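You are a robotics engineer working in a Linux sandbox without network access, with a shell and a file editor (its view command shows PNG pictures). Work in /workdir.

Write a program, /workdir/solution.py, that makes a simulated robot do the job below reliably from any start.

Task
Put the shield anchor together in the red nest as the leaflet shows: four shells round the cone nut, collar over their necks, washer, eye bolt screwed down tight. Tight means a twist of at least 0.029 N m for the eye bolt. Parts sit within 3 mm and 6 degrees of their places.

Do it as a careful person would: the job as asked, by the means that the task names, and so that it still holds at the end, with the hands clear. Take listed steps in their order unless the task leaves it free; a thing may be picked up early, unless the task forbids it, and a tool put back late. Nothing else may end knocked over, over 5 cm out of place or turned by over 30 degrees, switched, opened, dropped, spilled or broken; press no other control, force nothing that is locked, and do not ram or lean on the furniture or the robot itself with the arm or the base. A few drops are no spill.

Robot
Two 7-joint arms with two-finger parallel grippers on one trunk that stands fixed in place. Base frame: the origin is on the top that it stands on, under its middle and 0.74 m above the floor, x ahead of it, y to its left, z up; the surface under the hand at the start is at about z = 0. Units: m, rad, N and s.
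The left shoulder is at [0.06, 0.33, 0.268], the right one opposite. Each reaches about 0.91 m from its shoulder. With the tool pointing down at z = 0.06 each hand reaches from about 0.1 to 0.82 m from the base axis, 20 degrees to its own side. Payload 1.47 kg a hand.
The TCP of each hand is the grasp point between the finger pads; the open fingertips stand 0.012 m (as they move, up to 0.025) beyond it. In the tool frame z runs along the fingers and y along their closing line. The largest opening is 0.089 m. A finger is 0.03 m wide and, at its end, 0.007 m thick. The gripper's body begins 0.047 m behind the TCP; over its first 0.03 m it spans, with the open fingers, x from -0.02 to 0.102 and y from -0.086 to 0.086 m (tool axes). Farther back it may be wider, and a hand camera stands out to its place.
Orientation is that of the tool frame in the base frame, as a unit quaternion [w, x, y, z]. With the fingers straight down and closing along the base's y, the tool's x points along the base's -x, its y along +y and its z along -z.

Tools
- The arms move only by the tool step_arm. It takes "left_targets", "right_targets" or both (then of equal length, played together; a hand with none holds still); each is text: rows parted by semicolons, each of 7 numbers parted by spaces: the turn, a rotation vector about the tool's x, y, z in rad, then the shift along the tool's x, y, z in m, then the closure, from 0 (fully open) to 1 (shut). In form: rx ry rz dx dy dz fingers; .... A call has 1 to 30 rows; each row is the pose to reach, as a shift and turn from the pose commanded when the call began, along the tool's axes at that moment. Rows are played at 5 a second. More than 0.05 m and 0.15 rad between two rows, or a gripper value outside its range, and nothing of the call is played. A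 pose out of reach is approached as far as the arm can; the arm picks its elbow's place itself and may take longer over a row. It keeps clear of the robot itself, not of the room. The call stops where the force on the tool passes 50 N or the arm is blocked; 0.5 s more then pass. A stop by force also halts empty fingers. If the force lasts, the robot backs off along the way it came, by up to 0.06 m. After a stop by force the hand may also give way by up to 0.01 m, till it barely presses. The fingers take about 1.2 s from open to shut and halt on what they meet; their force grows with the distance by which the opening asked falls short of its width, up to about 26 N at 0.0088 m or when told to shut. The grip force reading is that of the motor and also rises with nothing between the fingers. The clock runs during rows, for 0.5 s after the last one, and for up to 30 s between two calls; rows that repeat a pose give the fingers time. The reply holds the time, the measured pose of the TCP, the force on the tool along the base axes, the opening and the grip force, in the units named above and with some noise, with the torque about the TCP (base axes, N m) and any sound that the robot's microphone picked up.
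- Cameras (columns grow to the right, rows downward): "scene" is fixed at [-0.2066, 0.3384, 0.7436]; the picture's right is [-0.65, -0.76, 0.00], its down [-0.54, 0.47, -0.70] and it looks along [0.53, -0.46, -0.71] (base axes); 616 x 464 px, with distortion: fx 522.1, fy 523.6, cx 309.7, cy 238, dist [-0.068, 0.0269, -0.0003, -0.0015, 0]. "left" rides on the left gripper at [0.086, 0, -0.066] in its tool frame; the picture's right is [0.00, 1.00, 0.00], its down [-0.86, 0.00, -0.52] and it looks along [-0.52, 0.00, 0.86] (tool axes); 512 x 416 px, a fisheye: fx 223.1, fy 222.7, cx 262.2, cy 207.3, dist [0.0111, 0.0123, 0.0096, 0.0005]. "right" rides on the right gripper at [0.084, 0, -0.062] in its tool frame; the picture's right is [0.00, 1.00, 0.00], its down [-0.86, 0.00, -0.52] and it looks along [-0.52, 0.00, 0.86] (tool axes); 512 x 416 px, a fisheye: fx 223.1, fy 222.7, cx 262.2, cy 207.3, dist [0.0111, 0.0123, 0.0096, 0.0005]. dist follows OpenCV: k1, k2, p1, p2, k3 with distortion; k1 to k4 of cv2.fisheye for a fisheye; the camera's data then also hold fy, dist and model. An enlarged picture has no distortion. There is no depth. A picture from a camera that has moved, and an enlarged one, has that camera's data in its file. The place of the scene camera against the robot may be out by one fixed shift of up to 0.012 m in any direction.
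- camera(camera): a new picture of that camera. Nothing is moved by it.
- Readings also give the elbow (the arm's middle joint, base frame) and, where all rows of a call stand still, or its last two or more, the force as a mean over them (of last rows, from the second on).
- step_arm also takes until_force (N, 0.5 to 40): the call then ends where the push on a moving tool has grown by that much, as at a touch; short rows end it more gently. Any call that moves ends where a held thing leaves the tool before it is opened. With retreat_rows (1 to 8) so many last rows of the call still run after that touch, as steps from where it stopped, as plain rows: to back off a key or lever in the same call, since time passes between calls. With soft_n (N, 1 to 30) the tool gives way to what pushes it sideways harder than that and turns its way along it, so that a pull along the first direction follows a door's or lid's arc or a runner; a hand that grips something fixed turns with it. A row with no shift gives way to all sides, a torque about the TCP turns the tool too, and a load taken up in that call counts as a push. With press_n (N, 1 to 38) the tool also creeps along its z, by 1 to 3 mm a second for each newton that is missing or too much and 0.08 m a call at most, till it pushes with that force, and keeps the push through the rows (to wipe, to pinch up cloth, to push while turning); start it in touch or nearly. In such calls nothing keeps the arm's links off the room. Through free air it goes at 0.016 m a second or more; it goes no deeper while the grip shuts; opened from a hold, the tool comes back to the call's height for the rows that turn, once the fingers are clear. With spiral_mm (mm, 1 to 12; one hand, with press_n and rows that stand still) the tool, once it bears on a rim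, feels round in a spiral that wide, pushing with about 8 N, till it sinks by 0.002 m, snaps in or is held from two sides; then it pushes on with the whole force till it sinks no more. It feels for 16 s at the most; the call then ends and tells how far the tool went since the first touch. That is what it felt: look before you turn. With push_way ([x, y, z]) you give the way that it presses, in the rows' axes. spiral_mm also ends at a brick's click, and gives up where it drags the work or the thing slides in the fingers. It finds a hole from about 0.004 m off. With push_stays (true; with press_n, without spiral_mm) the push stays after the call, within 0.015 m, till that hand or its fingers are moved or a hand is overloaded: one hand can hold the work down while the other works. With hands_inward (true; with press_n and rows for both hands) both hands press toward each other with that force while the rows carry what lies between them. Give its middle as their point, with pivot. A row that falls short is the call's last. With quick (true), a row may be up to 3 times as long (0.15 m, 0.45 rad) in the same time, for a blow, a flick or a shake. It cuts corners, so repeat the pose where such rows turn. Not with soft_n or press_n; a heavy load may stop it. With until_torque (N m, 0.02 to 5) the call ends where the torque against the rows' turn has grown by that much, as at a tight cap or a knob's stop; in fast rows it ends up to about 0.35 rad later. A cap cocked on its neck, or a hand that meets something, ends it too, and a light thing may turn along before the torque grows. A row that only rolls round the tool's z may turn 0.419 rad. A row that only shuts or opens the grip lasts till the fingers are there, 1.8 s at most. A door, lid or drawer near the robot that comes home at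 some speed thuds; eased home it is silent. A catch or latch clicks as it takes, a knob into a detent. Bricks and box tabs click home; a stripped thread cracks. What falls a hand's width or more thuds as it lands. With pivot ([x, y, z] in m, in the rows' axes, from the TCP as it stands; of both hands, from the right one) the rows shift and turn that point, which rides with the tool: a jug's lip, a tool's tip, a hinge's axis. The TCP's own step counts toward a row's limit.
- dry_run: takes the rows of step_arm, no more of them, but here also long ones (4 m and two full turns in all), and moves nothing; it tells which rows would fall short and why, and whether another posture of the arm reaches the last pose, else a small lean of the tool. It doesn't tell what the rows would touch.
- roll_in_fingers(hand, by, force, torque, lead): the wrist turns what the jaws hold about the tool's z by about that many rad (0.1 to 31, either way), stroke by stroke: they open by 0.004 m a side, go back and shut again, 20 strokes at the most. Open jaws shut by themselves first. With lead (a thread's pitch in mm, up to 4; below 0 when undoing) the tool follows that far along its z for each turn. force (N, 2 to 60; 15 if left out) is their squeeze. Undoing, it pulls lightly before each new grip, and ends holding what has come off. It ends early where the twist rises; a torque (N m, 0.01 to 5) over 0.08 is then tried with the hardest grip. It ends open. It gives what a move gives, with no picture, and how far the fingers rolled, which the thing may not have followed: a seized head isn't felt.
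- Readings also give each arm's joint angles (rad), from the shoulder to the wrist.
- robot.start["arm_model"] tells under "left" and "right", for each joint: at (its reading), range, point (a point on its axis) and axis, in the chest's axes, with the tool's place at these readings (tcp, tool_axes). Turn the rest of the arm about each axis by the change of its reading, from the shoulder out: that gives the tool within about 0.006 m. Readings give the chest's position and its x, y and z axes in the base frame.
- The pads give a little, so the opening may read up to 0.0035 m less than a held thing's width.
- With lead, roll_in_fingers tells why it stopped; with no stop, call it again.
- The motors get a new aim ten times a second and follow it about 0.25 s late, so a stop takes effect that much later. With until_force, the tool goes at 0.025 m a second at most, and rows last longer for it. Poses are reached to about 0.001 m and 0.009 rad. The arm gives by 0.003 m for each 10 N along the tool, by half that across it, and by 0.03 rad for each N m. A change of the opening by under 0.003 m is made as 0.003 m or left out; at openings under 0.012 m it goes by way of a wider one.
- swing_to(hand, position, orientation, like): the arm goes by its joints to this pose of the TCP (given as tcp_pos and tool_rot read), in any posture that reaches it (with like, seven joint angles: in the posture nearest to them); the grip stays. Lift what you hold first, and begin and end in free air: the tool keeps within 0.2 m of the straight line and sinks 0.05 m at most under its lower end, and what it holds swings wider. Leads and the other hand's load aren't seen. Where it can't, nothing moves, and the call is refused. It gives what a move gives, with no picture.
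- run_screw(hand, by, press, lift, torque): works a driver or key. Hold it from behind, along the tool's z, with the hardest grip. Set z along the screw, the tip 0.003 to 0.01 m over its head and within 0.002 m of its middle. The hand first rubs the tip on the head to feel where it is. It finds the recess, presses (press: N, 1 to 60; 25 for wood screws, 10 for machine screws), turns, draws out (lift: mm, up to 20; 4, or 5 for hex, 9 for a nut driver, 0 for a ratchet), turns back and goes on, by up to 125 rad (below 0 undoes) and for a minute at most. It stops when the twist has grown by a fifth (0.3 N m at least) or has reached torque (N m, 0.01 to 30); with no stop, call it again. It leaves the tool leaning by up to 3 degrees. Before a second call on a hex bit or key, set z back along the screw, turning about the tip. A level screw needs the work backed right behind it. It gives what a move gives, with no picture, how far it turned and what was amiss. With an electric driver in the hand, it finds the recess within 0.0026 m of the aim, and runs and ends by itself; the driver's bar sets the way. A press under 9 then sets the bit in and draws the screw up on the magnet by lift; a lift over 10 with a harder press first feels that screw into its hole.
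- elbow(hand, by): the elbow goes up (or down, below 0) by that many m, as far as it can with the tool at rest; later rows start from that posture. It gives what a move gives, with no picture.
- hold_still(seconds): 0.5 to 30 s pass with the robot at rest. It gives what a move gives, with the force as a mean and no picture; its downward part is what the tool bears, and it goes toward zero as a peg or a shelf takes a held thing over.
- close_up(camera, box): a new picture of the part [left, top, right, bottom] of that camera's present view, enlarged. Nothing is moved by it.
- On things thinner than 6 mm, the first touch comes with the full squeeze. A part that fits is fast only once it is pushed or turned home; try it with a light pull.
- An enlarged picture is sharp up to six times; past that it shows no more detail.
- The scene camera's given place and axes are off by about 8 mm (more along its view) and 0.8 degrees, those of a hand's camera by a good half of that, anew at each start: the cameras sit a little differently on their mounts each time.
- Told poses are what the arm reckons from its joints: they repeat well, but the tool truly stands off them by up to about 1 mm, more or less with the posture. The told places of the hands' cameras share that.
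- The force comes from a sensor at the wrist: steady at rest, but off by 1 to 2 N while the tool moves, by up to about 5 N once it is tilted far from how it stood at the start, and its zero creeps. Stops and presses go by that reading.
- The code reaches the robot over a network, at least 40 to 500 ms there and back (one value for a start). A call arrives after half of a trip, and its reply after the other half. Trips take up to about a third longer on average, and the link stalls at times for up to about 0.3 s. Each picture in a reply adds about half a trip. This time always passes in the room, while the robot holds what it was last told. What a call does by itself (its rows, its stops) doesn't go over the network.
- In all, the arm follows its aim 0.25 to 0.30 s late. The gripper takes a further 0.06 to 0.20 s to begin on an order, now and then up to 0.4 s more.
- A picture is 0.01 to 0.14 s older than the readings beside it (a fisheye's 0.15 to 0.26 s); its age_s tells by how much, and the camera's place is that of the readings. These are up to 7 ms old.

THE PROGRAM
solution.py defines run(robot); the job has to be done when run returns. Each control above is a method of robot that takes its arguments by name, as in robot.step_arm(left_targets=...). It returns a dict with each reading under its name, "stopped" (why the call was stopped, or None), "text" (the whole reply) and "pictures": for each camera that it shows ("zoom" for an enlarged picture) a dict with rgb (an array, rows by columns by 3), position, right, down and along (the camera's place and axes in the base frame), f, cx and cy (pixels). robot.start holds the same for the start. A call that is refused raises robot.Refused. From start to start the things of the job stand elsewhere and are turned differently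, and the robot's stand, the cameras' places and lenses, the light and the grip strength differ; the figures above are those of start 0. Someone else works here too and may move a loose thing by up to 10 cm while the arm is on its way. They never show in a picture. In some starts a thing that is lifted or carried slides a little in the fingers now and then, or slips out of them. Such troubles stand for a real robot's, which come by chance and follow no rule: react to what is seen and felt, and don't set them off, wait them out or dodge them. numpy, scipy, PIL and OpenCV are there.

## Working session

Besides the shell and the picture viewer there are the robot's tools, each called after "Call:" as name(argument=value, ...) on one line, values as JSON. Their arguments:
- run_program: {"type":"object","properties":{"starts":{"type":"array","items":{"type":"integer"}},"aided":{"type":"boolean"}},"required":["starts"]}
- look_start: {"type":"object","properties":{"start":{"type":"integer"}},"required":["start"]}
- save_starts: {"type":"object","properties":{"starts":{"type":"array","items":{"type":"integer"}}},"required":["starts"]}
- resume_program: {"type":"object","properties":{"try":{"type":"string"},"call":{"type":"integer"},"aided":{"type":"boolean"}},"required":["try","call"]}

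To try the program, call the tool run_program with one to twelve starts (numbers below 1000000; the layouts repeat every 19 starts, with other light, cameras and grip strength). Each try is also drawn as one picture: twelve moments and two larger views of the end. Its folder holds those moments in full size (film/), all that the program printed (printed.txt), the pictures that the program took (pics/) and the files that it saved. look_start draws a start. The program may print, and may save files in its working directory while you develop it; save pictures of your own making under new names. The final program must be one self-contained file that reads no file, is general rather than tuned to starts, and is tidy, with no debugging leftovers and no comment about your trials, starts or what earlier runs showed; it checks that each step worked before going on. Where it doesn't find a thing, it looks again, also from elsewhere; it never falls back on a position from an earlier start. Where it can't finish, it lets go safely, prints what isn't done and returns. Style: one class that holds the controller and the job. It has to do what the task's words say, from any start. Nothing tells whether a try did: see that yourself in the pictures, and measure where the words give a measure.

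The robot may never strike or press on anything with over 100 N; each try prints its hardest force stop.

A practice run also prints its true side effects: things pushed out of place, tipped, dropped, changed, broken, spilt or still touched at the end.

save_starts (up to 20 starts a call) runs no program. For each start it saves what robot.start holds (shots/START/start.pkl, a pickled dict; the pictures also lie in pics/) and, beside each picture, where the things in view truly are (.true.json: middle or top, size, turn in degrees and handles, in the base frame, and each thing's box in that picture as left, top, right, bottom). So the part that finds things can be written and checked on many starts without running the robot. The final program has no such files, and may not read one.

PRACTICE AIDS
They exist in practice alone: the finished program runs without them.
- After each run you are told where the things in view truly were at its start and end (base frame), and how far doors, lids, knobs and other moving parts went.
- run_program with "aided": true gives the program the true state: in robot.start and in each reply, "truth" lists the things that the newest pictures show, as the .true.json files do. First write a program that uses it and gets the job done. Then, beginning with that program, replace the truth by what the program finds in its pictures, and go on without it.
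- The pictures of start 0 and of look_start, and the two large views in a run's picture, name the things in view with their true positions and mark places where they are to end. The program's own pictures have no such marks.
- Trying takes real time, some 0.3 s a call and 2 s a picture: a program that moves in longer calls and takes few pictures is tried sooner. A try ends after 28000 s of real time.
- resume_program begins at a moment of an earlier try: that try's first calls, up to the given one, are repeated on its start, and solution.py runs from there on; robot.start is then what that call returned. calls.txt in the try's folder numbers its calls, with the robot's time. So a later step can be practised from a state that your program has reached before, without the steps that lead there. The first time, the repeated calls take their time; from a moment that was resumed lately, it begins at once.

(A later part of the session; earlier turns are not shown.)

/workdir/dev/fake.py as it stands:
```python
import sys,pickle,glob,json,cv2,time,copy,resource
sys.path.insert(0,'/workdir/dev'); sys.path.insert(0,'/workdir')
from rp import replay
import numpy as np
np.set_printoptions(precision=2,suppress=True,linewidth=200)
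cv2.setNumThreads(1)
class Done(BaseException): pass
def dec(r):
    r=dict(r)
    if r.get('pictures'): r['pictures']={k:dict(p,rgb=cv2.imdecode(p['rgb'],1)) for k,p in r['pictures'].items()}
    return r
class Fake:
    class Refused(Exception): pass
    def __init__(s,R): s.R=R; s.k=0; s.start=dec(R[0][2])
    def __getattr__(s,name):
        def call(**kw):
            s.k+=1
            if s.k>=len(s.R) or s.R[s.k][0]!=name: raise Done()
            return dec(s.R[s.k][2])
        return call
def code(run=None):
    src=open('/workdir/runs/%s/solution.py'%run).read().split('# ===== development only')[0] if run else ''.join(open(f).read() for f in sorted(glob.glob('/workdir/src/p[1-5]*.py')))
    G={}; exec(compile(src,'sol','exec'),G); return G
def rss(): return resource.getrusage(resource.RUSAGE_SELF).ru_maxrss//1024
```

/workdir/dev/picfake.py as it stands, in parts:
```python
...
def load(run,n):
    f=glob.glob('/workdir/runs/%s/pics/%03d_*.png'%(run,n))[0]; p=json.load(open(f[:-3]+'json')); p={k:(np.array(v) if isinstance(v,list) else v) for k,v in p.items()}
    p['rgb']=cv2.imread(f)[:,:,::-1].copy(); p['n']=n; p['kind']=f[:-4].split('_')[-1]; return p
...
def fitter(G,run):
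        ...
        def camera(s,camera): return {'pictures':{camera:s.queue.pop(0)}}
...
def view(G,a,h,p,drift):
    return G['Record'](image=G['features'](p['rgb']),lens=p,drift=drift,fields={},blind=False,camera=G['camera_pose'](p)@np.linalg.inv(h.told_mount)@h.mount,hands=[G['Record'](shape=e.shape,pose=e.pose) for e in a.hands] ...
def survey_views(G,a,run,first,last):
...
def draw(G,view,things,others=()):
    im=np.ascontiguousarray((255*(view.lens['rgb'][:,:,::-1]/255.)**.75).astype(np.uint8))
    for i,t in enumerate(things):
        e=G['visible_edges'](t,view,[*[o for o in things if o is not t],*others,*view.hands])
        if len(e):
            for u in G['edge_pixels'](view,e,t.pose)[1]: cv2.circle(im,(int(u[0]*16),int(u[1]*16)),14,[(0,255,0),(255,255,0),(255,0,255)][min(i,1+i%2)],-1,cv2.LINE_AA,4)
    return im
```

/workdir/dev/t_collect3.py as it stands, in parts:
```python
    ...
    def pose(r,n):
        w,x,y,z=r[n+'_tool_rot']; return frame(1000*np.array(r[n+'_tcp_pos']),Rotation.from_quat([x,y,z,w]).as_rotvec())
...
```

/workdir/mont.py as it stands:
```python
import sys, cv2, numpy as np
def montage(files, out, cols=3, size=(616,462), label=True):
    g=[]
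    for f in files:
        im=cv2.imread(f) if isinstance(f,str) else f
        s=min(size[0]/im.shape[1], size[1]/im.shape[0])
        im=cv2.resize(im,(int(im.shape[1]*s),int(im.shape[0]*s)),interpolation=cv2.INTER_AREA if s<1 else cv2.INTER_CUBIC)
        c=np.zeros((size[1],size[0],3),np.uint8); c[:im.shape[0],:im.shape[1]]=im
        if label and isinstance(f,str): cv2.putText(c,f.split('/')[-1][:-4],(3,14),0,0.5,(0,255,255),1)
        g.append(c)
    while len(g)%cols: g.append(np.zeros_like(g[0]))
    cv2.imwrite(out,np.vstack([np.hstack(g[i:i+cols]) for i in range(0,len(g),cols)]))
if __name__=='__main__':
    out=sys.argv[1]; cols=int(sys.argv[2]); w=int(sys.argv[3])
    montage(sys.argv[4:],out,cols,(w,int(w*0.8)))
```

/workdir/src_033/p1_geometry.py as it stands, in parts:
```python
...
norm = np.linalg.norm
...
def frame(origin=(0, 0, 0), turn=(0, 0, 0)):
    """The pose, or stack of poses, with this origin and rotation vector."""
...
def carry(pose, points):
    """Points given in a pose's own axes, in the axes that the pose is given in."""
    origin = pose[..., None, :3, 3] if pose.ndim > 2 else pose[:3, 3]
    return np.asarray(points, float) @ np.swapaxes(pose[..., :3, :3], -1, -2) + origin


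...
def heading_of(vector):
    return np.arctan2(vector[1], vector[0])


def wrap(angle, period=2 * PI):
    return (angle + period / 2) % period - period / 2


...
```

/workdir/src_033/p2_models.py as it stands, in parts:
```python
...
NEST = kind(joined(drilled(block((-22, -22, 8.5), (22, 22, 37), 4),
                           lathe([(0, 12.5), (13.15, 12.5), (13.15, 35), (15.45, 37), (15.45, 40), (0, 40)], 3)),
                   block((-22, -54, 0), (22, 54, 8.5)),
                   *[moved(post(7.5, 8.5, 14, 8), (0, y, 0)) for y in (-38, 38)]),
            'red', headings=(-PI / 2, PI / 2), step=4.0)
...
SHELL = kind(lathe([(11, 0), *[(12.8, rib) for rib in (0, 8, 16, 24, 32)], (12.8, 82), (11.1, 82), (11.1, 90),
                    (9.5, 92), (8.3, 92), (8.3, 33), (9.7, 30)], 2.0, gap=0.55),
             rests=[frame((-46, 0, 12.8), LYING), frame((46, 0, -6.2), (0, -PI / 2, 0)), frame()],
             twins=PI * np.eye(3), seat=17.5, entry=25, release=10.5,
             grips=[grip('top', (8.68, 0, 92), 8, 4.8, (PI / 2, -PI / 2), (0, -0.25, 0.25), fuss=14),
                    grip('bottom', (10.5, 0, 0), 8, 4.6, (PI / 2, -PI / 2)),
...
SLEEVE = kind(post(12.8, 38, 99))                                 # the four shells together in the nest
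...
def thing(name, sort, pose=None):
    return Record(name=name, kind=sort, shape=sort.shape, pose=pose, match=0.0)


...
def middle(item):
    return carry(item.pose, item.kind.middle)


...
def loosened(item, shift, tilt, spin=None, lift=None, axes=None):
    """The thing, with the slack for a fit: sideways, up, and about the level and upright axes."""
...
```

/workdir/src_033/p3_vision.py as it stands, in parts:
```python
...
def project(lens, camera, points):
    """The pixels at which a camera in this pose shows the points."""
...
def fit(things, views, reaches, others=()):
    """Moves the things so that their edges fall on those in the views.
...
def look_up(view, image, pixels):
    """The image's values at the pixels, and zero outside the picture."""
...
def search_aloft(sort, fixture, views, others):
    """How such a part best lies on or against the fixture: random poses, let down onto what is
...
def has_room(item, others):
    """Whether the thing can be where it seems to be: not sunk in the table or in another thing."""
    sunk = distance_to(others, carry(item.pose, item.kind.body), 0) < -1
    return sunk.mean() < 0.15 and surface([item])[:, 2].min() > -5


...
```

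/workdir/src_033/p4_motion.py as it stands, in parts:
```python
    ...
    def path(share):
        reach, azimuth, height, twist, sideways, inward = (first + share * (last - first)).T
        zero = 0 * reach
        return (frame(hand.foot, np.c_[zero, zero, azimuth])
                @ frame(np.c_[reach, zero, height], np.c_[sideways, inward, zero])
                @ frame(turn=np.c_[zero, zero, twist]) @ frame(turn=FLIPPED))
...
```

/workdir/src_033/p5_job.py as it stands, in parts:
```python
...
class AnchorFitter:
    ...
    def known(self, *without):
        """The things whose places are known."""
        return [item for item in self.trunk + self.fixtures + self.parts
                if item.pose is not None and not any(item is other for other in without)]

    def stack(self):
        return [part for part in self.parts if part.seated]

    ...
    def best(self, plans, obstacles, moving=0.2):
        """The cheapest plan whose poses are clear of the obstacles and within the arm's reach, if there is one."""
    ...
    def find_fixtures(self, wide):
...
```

View /workdir/v/a.png

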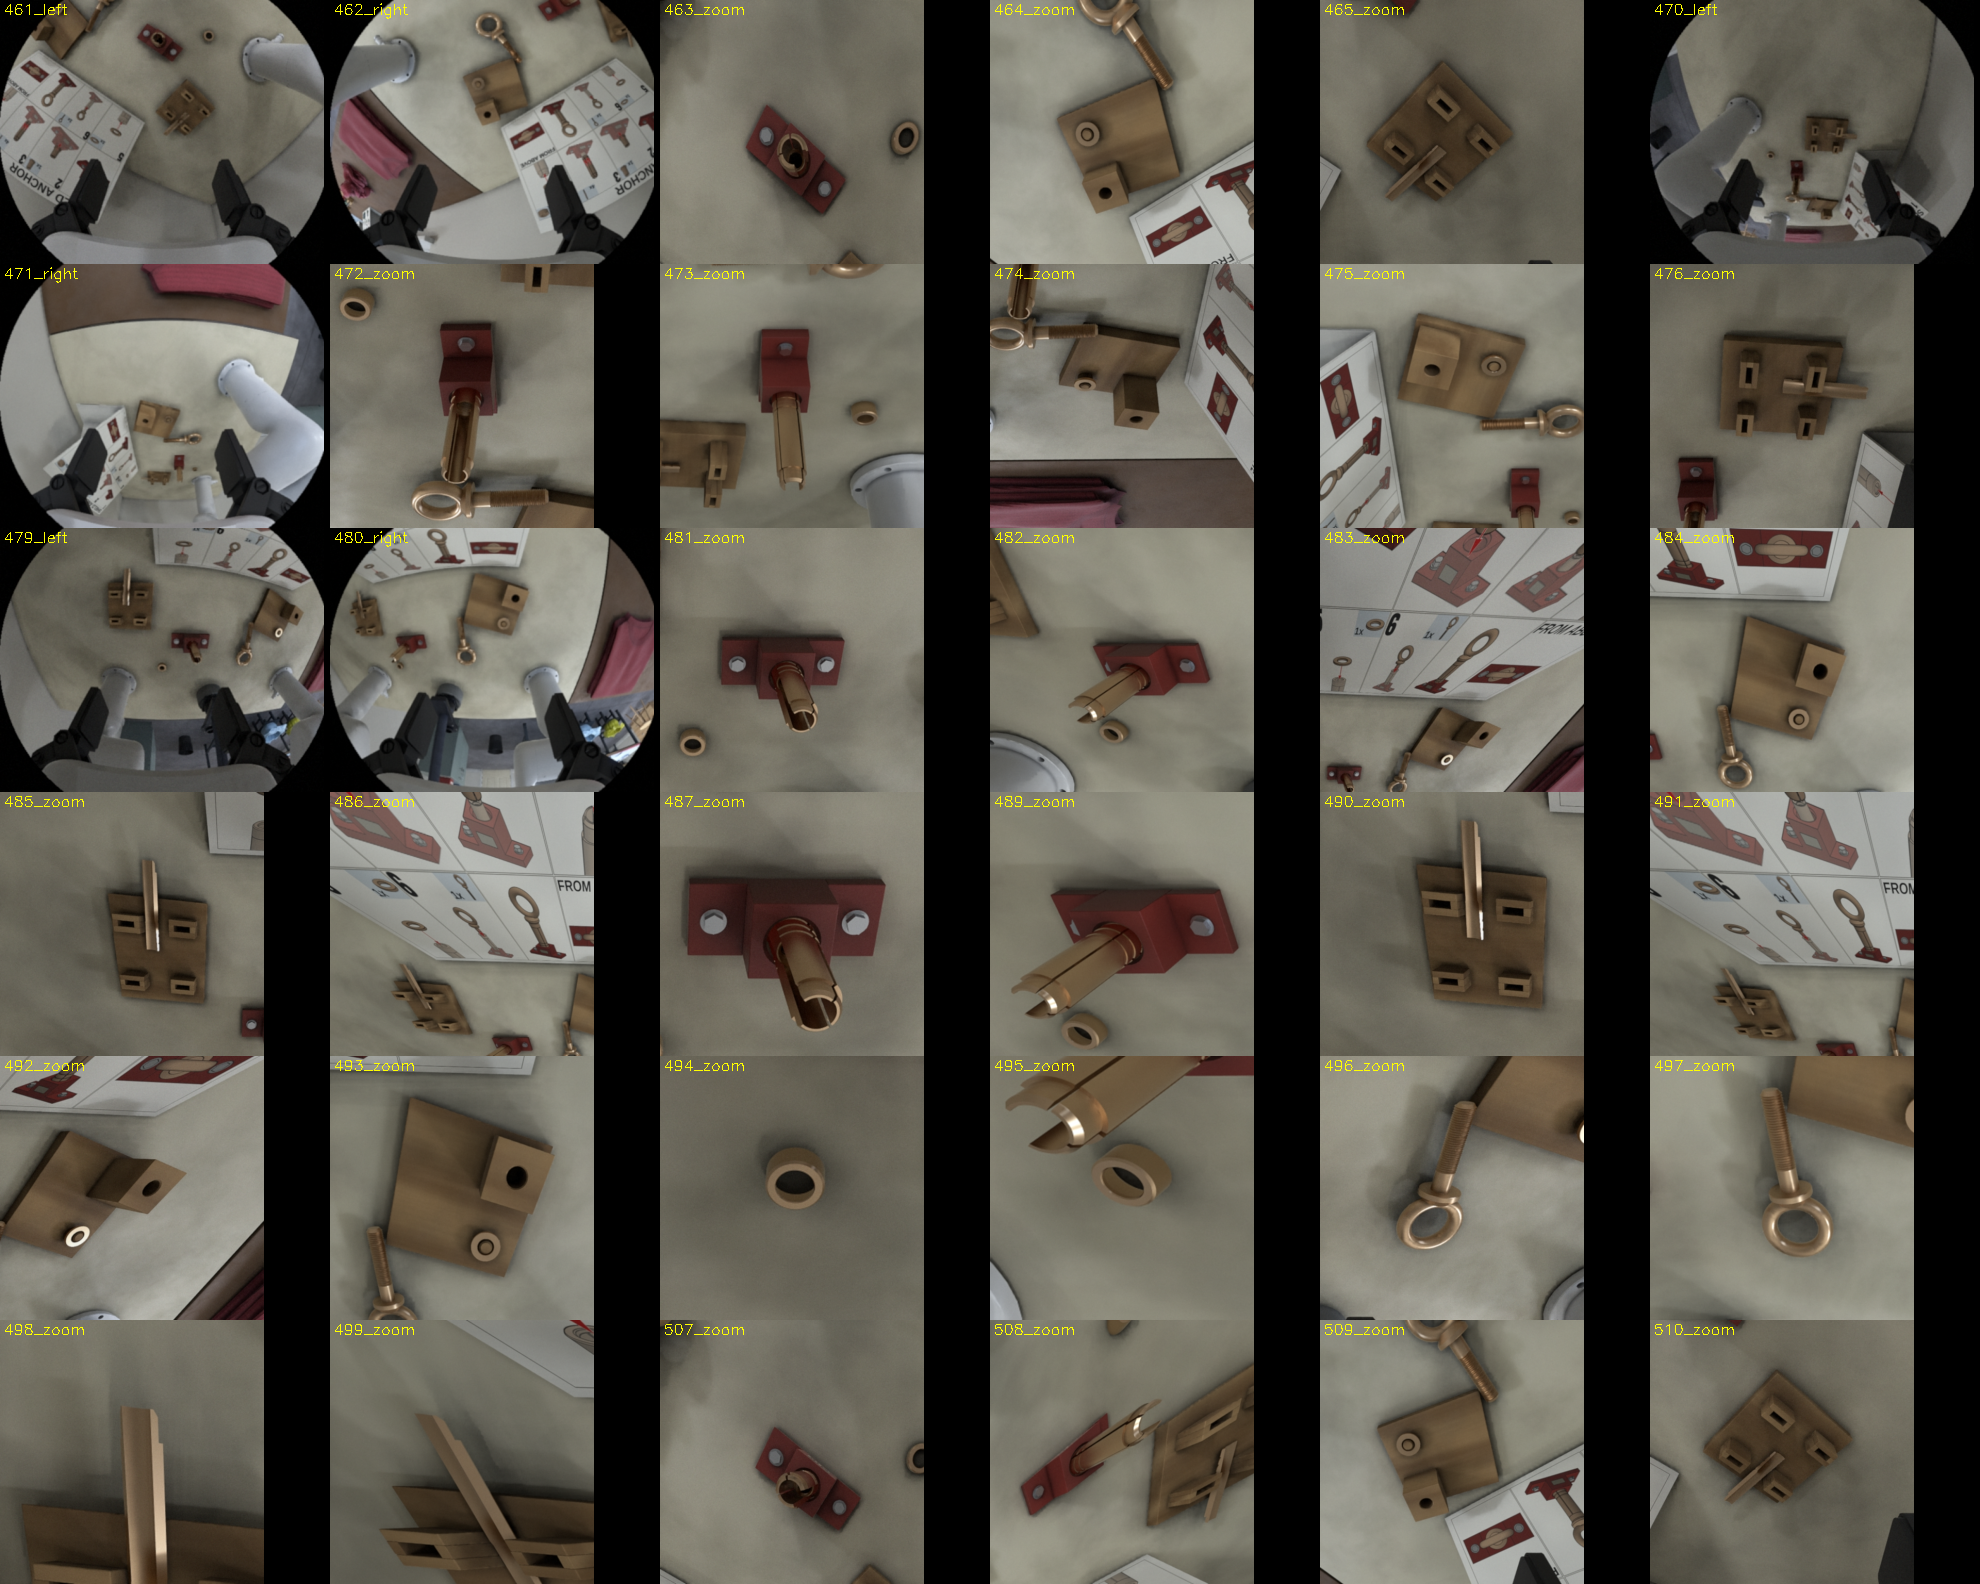

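```bash
cd /workdir && cat > /tmp/t149.py <<'E'
import sys; sys.path.insert(0,'/workdir/dev')
from picfake import *
G=code(); globals().update({k:v for k,v in G.items() if not k.startswith('__')})
run='033_start149'; a=fitter(G,run); print([h.calibrated for h in a.hands])
def brief(t):
    z=t.pose[:3,2]; return '%s mid %s axis %s x %s m%.2f'%(t.pose[:3,3],middle(t),z,t.pose[:3,0],t.match)
wide,zoom=survey_views(G,a,run,461,499)
a.close_ups=lambda c,r:[v for v in zoom if v.n in (487,489)]
a.find_fixtures(wide)
for f in a.fixtures: print(f.name,brief(f))
fit([loosened(a.shell_holder, 2, 0.002, 0.03, 0.2)], [v for v in zoom if v.n in (490,491)], (3, 2, 1.5), a.known(a.shell_holder))
pickle.dump([f.pose for f in a.fixtures],open('/tmp/fix149.pkl','wb'))
ims=[]
for rng,ns in (((461,499),(465,476,485,486)),((505,535),None),((539,575),None)):
    wide,zoom=survey_views(G,a,run,*rng)
    c=middle(a.shell_holder)
    near=[v for v in zoom if np.linalg.norm(project(v.lens,v.camera,c)-np.array(v.image.shape[1::-1])/2)<60 and v.n<wide[-1].n+7]
    print([v.n for v in near]); t=time.time()
    r=search_aloft(SHELL,a.shell_holder,near,a.known()); print(brief(r),has_room(r,a.known()),'%.1fs'%(time.time()-t))
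    ims+=[draw(G,v,[r],a.known()) for v in near[:4]]
montage(ims,'/workdir/v/a.png',4,(480,480))
E
python /tmp/t149.py
```

```text
[True, True]
leaflet [415.29 -19.27  -0.13] mid [490.01 -21.62 131.76] axis [-0. -0.  1.] x [ 1.   -0.03  0.  ] m0.00
nest [214.84  96.86   0.13] mid [214.83  96.83  18.63] axis [-0. -0.  1.] x [1. 0. 0.] m0.65
bolt holder [ 311.67 -170.66   -0.19] mid [ 311.67 -170.67   28.84] axis [ 0. -0.  1.] x [-0.29 -0.96 -0.  ] m0.00
shell holder [315.75 260.02  -0.16] mid [315.75 260.02  18.84] axis [0. 0. 1.] x [-1.    0.08  0.  ] m0.00
[465, 476]
[440.61 191.55  12.41] mid [430.41 227.19  41.26] axis [-0.23  0.61  0.76] x [ 0.02  0.78 -0.63] m0.38 True 3.2s
[510, 520]
[405.33 259.75  58.36] mid [423.2  224.29  33.28] axis [ 0.35 -0.63 -0.69] x [ 0.18 -0.68  0.71] m0.40 True 2.4s
[544, 555, 556]
[393.19 252.36  -3.52] mid [383.84 246.94  42.19] axis [-0.18 -0.31  0.93] x [-0.13  0.95  0.29] m0.27 True 3.5s
```

View /workdir/v/a.png

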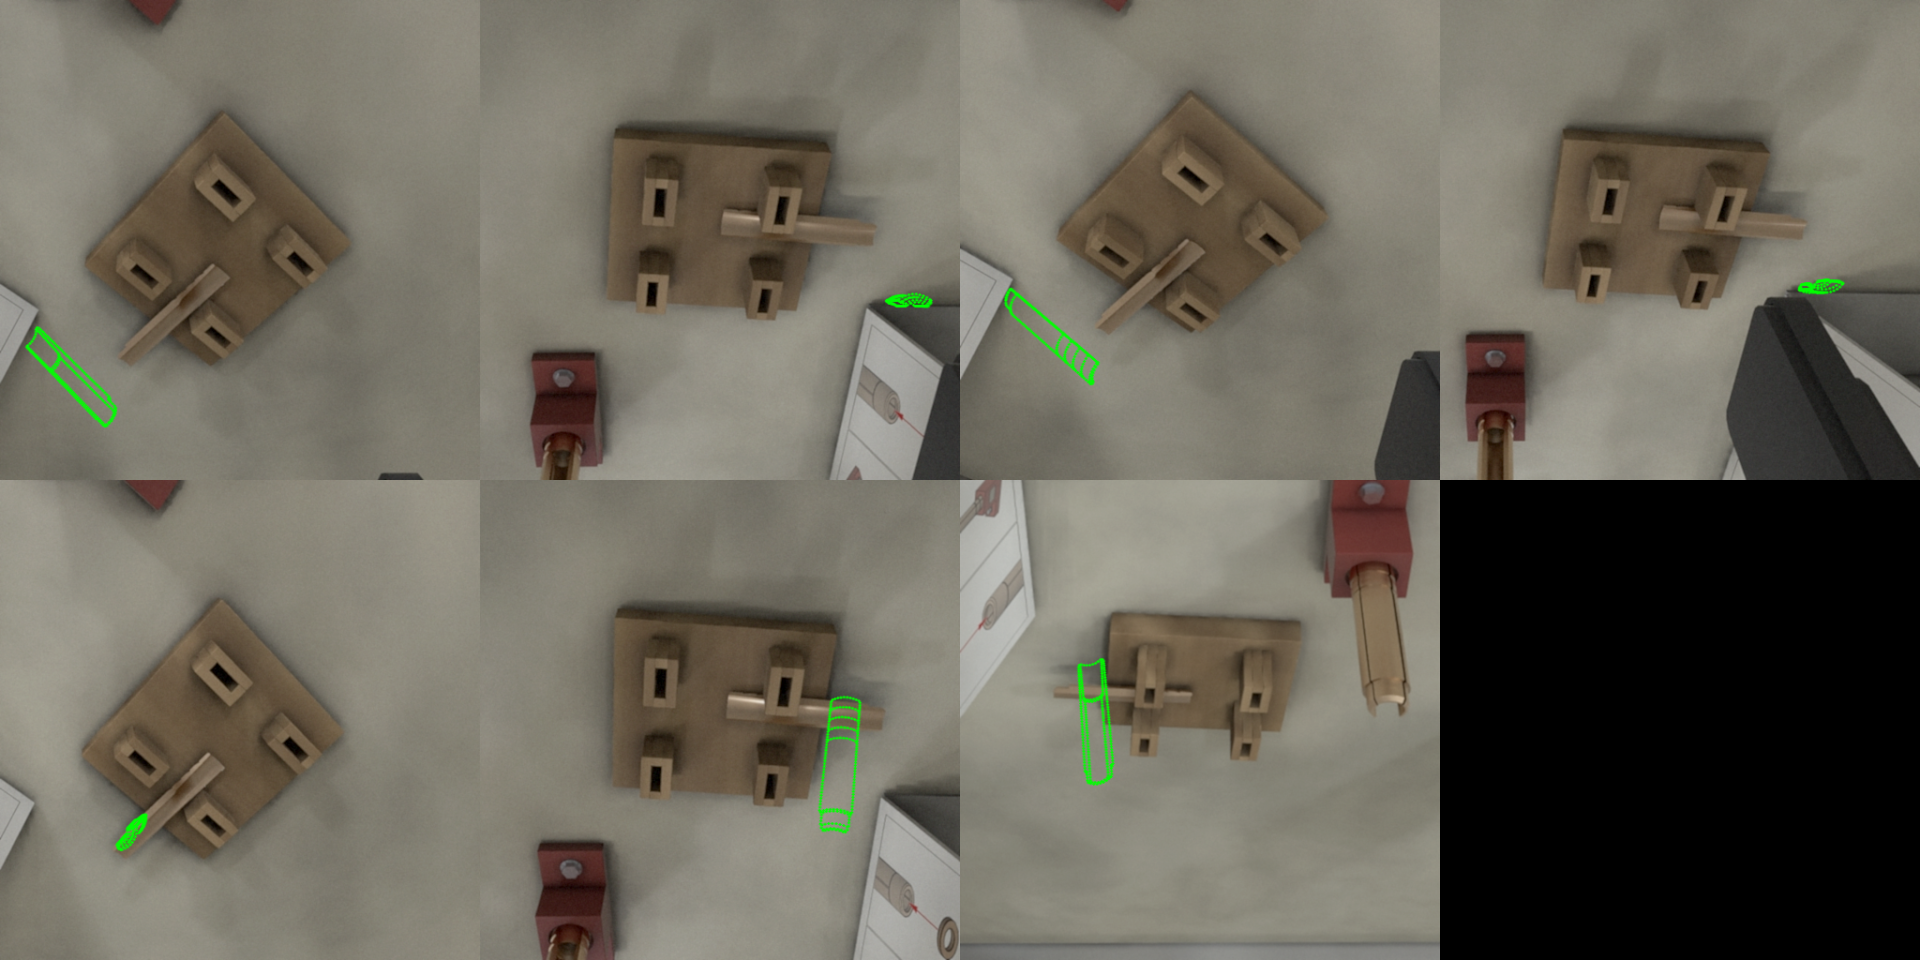

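```bash
cd /workdir && for r in 140 150; do awk '{print $1,$2,$4}' runs/033_start$r/calls.txt | awk '{ if($3!=p){printf "\n%s@%d %s",$1,$2,substr($3,1,4); n=1} else {printf "+"}; p=$3}' | tr '\n' ' ' | tail -c 1900; echo; ls runs/033_start$r/pics | grep png | sort -n | sed 's/.png//;s/_zoom//' | tail -95 | tr '\n' ' '; echo; done; grep -h "SEAMS\|seam \|turned\|GAP" runs/032_start121/log.txt | cut -c1-110; ls dev
```

```text
ep++++ 215@422 clos+ 217@425 step++++++ 224@435 dry_ 225@440 step+ 227@445 dry_ 228@448 step 229@449 clos++ 232@454 step+++++++++ 242@470 clos++ 245@480 step++ 248@487 dry_ 249@492 step 250@492 clos++ 253@497 step++++++++++++++ 268@522 clos++ 271@531 step+ 273@535 swin 274@536 dry_ 275@543 step+ 277@545 clos 278@546 dry_+ 280@552 step 281@552 clos 282@553 dry_ 283@554 step+++++ 289@566 clos 290@567 step++++++ 297@578 dry_ 298@581 step 299@581 dry_ 300@584 step 301@584 clos++ 304@589 step+++++ 310@598 clos++ 313@604 step++ 316@613 swin 317@615 dry_ 318@621 step+ 320@624 clos 321@625 dry_ 322@626 step++++ 327@636 clos 328@637 step++++++ 335@648 dry_ 336@652 step 337@653 dry_ 338@656 step 339@657 clos++ 342@661 step+++++ 348@670 clos++ 351@678 step+ 353@682 dry_ 354@687 step 355@687 clos+ 357@692 step++++++++++++ 370@713 clos+ 372@722 step+ 374@725 dry_ 375@731 step+ 377@733 clos 378@734 dry_ 379@736 step+++++ 385@747 clos 386@749 step++++++ 393@759 dry_ 394@763 step 395@764 dry_ 396@769 step 397@770 clos++ 400@772 dry_ 401@774 step+++ 405@779 clos++ 408@783 step++++++++ 417@803 swin 418@804 dry_ 419@806 step 420@807 dry_ 421@809 step 422@810 clos+++ 426@817 step++++++ 433@833 clos+++ 437@842 step++ 440@850 dry_ 441@854 step 442@855 clos++ 445@862 step 446@862 clos++ 449@868 step+++++++++++++++++++++++++++ 477@942 clos++ 480@949 step+++++++++++++++++++++++++++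 508@1021 clos++ 511@1030 step++++++++++++ 524@1058 clos 525@1060 step 526@1060 clos 527@1062 step 528@1062 clos 529@1064 step 530@1065 clos 531@1067 step++++ 536@1076 clos 537@1078 step 538@1078 clos 539@1080 step 540@1080 clos 541@1082 step 542@1083 clos 543@1086 step++++ 548@1093 clos 549@1095 step 550@1095 clos 551@1098 step 552@1098 clos 553@1100 step 554@1100 clos 555@1103 step++++ 560@1111 clos 561@1113 step 562@1113 clos 563@1115 step 564@1116 clos 565@1117 step 566@1118 clos+++ 570@1125 step++ 573@1132 swin
190 197 198 205 206 221 222 223 235 236 237 242 243 251 252 266 267 268 280 281 282 289 290 291 308 309 310 317 322 330 343 344 345 352 353 354 363 370 383 384 385 392 393 394 400 401 415 416 423 431 444 445 446 452 453 454 470 471 472 473 481 482 483 484 491 492 493 495 496 497 528 529 530 560 561 562 577 579 581 583 589 591 593 595 602 604 606 608 614 616 618 620 621 622 623 
369@670 step+ 371@675 clos+ 373@682 dry_ 374@687 step 375@687 clos++ 378@689 dry_ 379@690 step++++ 384@696 clos++ 387@699 step+++++ 393@714 dry_ 394@718 step 395@718 dry_ 396@721 step 397@721 clos++ 400@725 step+++++++++ 410@740 clos++ 413@745 step++ 416@754 swin 417@754 dry_ 418@760 step+ 420@762 clos++ 423@767 step++++++++++++++ 438@789 clos++ 441@798 step+ 443@801 swin 444@805 dry_ 445@811 step 446@811 clos 447@813 dry_ 448@814 step+++++ 454@824 clos 455@826 step++++++ 462@835 dry_ 463@838 step 464@838 dry_ 465@841 step 466@841 clos++ 469@845 step+++++ 475@853 clos++ 478@859 step++ 481@868 dry_ 482@873 step 483@874 clos 484@875 dry_ 485@876 step++++ 490@885 clos 491@886 step++++++ 498@896 dry_ 499@900 step 500@900 dry_ 501@904 step 502@904 clos++ 505@908 step+++++ 511@916 clos++ 514@924 step+ 516@928 dry_ 517@933 step+ 519@936 clos++ 522@941 step++++++++++++ 535@962 clos++ 538@967 step++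 541@975 swin 542@976 dry_ 543@981 step 544@981 clos 545@983 dry_ 546@984 step+++ 550@992 clos 551@993 step++++++ 558@1003 dry_ 559@1008 step+ 561@1009 dry_ 562@1014 step 563@1014 clos++ 566@1016 dry_ 567@1017 step++++ 572@1023 clos++ 575@1025 step++++++++ 584@1045 swin 585@1045 dry_ 586@1047 step 587@1047 dry_ 588@1051 step 589@1051 clos+++ 593@1057 step++++++ 600@1072 clos+++ 604@1083 step+ 606@1087 dry_ 607@1093 step+ 609@1095 clos+++ 613@1104 step 614@1105 clos+++ 618@1112 step+++++++++++++++++++++++++++++++ 650@1188 clos+++ 654@1194 step+++++++++++++++++++++++++++ 682@1263 clos+++ 686@1270 step++++++++++++ 699@1296 clos 700@1298 step 701@1298 clos 702@1299 step 703@1300 clos 704@1301 step 705@1302 clos 706@1303 step++++ 711@1311 clos 712@1313 step 713@1313 clos 714@1315 step 715@1315 clos 716@1317 step 717@1317 clos 718@1320 step++++ 723@1327 clos 724@1328 step 725@1329 clos 726@1331 step 727@1331 clos 728@1332 step 729@1333 clos++++ 734@1341 step+ 736@1345 elbo 737@1350 step++
380 388 389 397 398 415 416 419 420 421 429 430 431 442 443 444 456 457 458 466 467 468 485 486 487 493 502 514 515 516 523 524 525 532 539 551 553 554 561 562 563 569 570 571 586 587 588 595 601 615 616 617 624 625 626 641 642 643 644 653 654 655 656 662 663 664 665 667 668 669 670 705 706 707 708 738 739 740 741 755 757 759 761 768 770 772 774 780 782 784 786 787 788 789 790 
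  956 #476   GAP 11.75
  965 #480   GAP 11.48
 1047 #508   turned 1170 (2.0,) {} twist -0.02 F [-0.5 -0.1  0.3]
 1047 #511   GAP 5.63
 1129 #539   turned 1104 (2.0,) {} twist 0.010000000000000002 F [-0.6  0.   0.2]
 1129 #542   GAP 0.48
 1145 #546   turned 26 () {'press': 12} twist 0.11000000000000001 F [-0.7 -0.1  0.1]
 1156 #550   turned 26 () {'press': 12} twist 0.09 F [-0.6 -0.3  0. ]
 1165 #554   turned 26 () {'press': 12} twist 0.12 F [-0.8  0.   0. ]
 1168 #556       seam 51.2 1.00
 1170 #558       seam 50.8 1.00
 1173 #560       seam 53.1 0.99
 1175 #562       seam 53.0 1.00
 1175 #562   SEAMS 7.0 [49]
 1185 #566   turned 96 () {} twist 0.010000000000000002 F [-0.5 -0.4  0. ]
 1187 #568       seam 45.3 1.00
 1189 #570       seam 45.8 1.00
 1192 #572       seam 47.0 1.00
 1194 #574       seam 45.0 1.00
 1194 #574   SEAMS 0.8 [50]
 1194 #577   GAP 0.53
__pycache__
base.py
cal_fing.py
cal_nest.py
cases.py
chroma.py
collect.py
common.py
fake.py
fit.py
hooks.py
hooks_drop.py
hooks_exp1.py
hooks_plain.py
hooks_resume.py
jt.py
lib.py
lint.py
m_fing.py
m_finger2.py
m_leaf.py
m_nest.py
m_nest2.py
m_paper.py
m_parts.py
m_pole.py
m_pole2.py
m_shell.py
m_top.py
nest.pkl
nest2.pkl
picfake.py
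rp.py
showset.py
t_aloft.py
t_away.py
t_collect.py
t_collect2.py
t_collect3.py
t_cross.py
t_edge.py
t_elb.py
t_grip.py
t_held.py
t_held2.py
t_held3.py
t_held4.py
t_held5.py
t_held6.py
t_held7.py
t_held8.py
t_ik.py
t_ik2.py
t_ik3.py
t_ik4.py
t_ik5.py
t_mem.py
t_plan.py
t_proof.py
t_seam.py
t_seam2.py
t_search.py
t_slot.py
t_survey.py
t_touch.py
t_track.py
t_twin.py
t_w.py
t_w2.py
tail.py
```

```bash
cd /workdir && cat > dev/t_unwrap.py <<'E'
import sys; sys.path.insert(0,'/workdir/dev')
from picfake import *
G=code(); globals().update({k:v for k,v in G.items() if not k.startswith('__')})
run=sys.argv[1]; a=fitter(G,run); nest=frame((*map(float,sys.argv[2:4]),0)); rows=[]
for n in map(int,sys.argv[4:]):
    p=load(run,n); best=None
    for h in a.hands:
        v=view(G,a,h,p,.01); v.hands=[]; N=loosened(thing('',NEST,nest),3,.001,.01,.5); fit([N],[v],(6,4.5,3,2,1.2))
        s=loosened(thing('',SLEEVE,frame(N.pose[:3,3])),2,.01,.001,.1); fit([s],[v],(2.5,1.5,.8),[N])
        if best is None or s.match+N.match>best[0]: best=(s.match+N.match,v,s)
    _,v,s=best; H=np.radians(np.arange(-180,180,.2)); Z=np.arange(98,42,-1.)
    pts=carry(s.pose,np.stack([12.8*np.cos(H)[None]+0*Z[:,None],12.8*np.sin(H)[None]+0*Z[:,None],Z[:,None]+0*H],-1))
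    im=look_up(v,(255*(p['rgb'][:,:,::-1]/255.)**.7).astype(np.uint8),project(v.lens,v.camera,pts))
    im[:,abs(wrap(H-heading_of(v.camera[:3,3]-s.pose[:3,3])))>1.3]=0
    im=np.ascontiguousarray(im); cv2.putText(im,'%d %.2f'%(n,s.match),(0,20),0,.6,(0,255,255),1)
    for c in (45,135,225,315): im[:8,c*5-1:c*5+2]=(0,255,0)
    rows+= [im,np.zeros((3,1800,3),np.uint8)]
cv2.imwrite('/workdir/v/a.png',np.vstack(rows))
E
python dev/t_unwrap.py 033_start140 315 95 280 289 291 308 343 352 354 383 392 400 415 470 481 491 495 528 560 577 579 581 583 589 591 593 595 602 604 606 608 614 616 618 620
```

```text
(no output)
```

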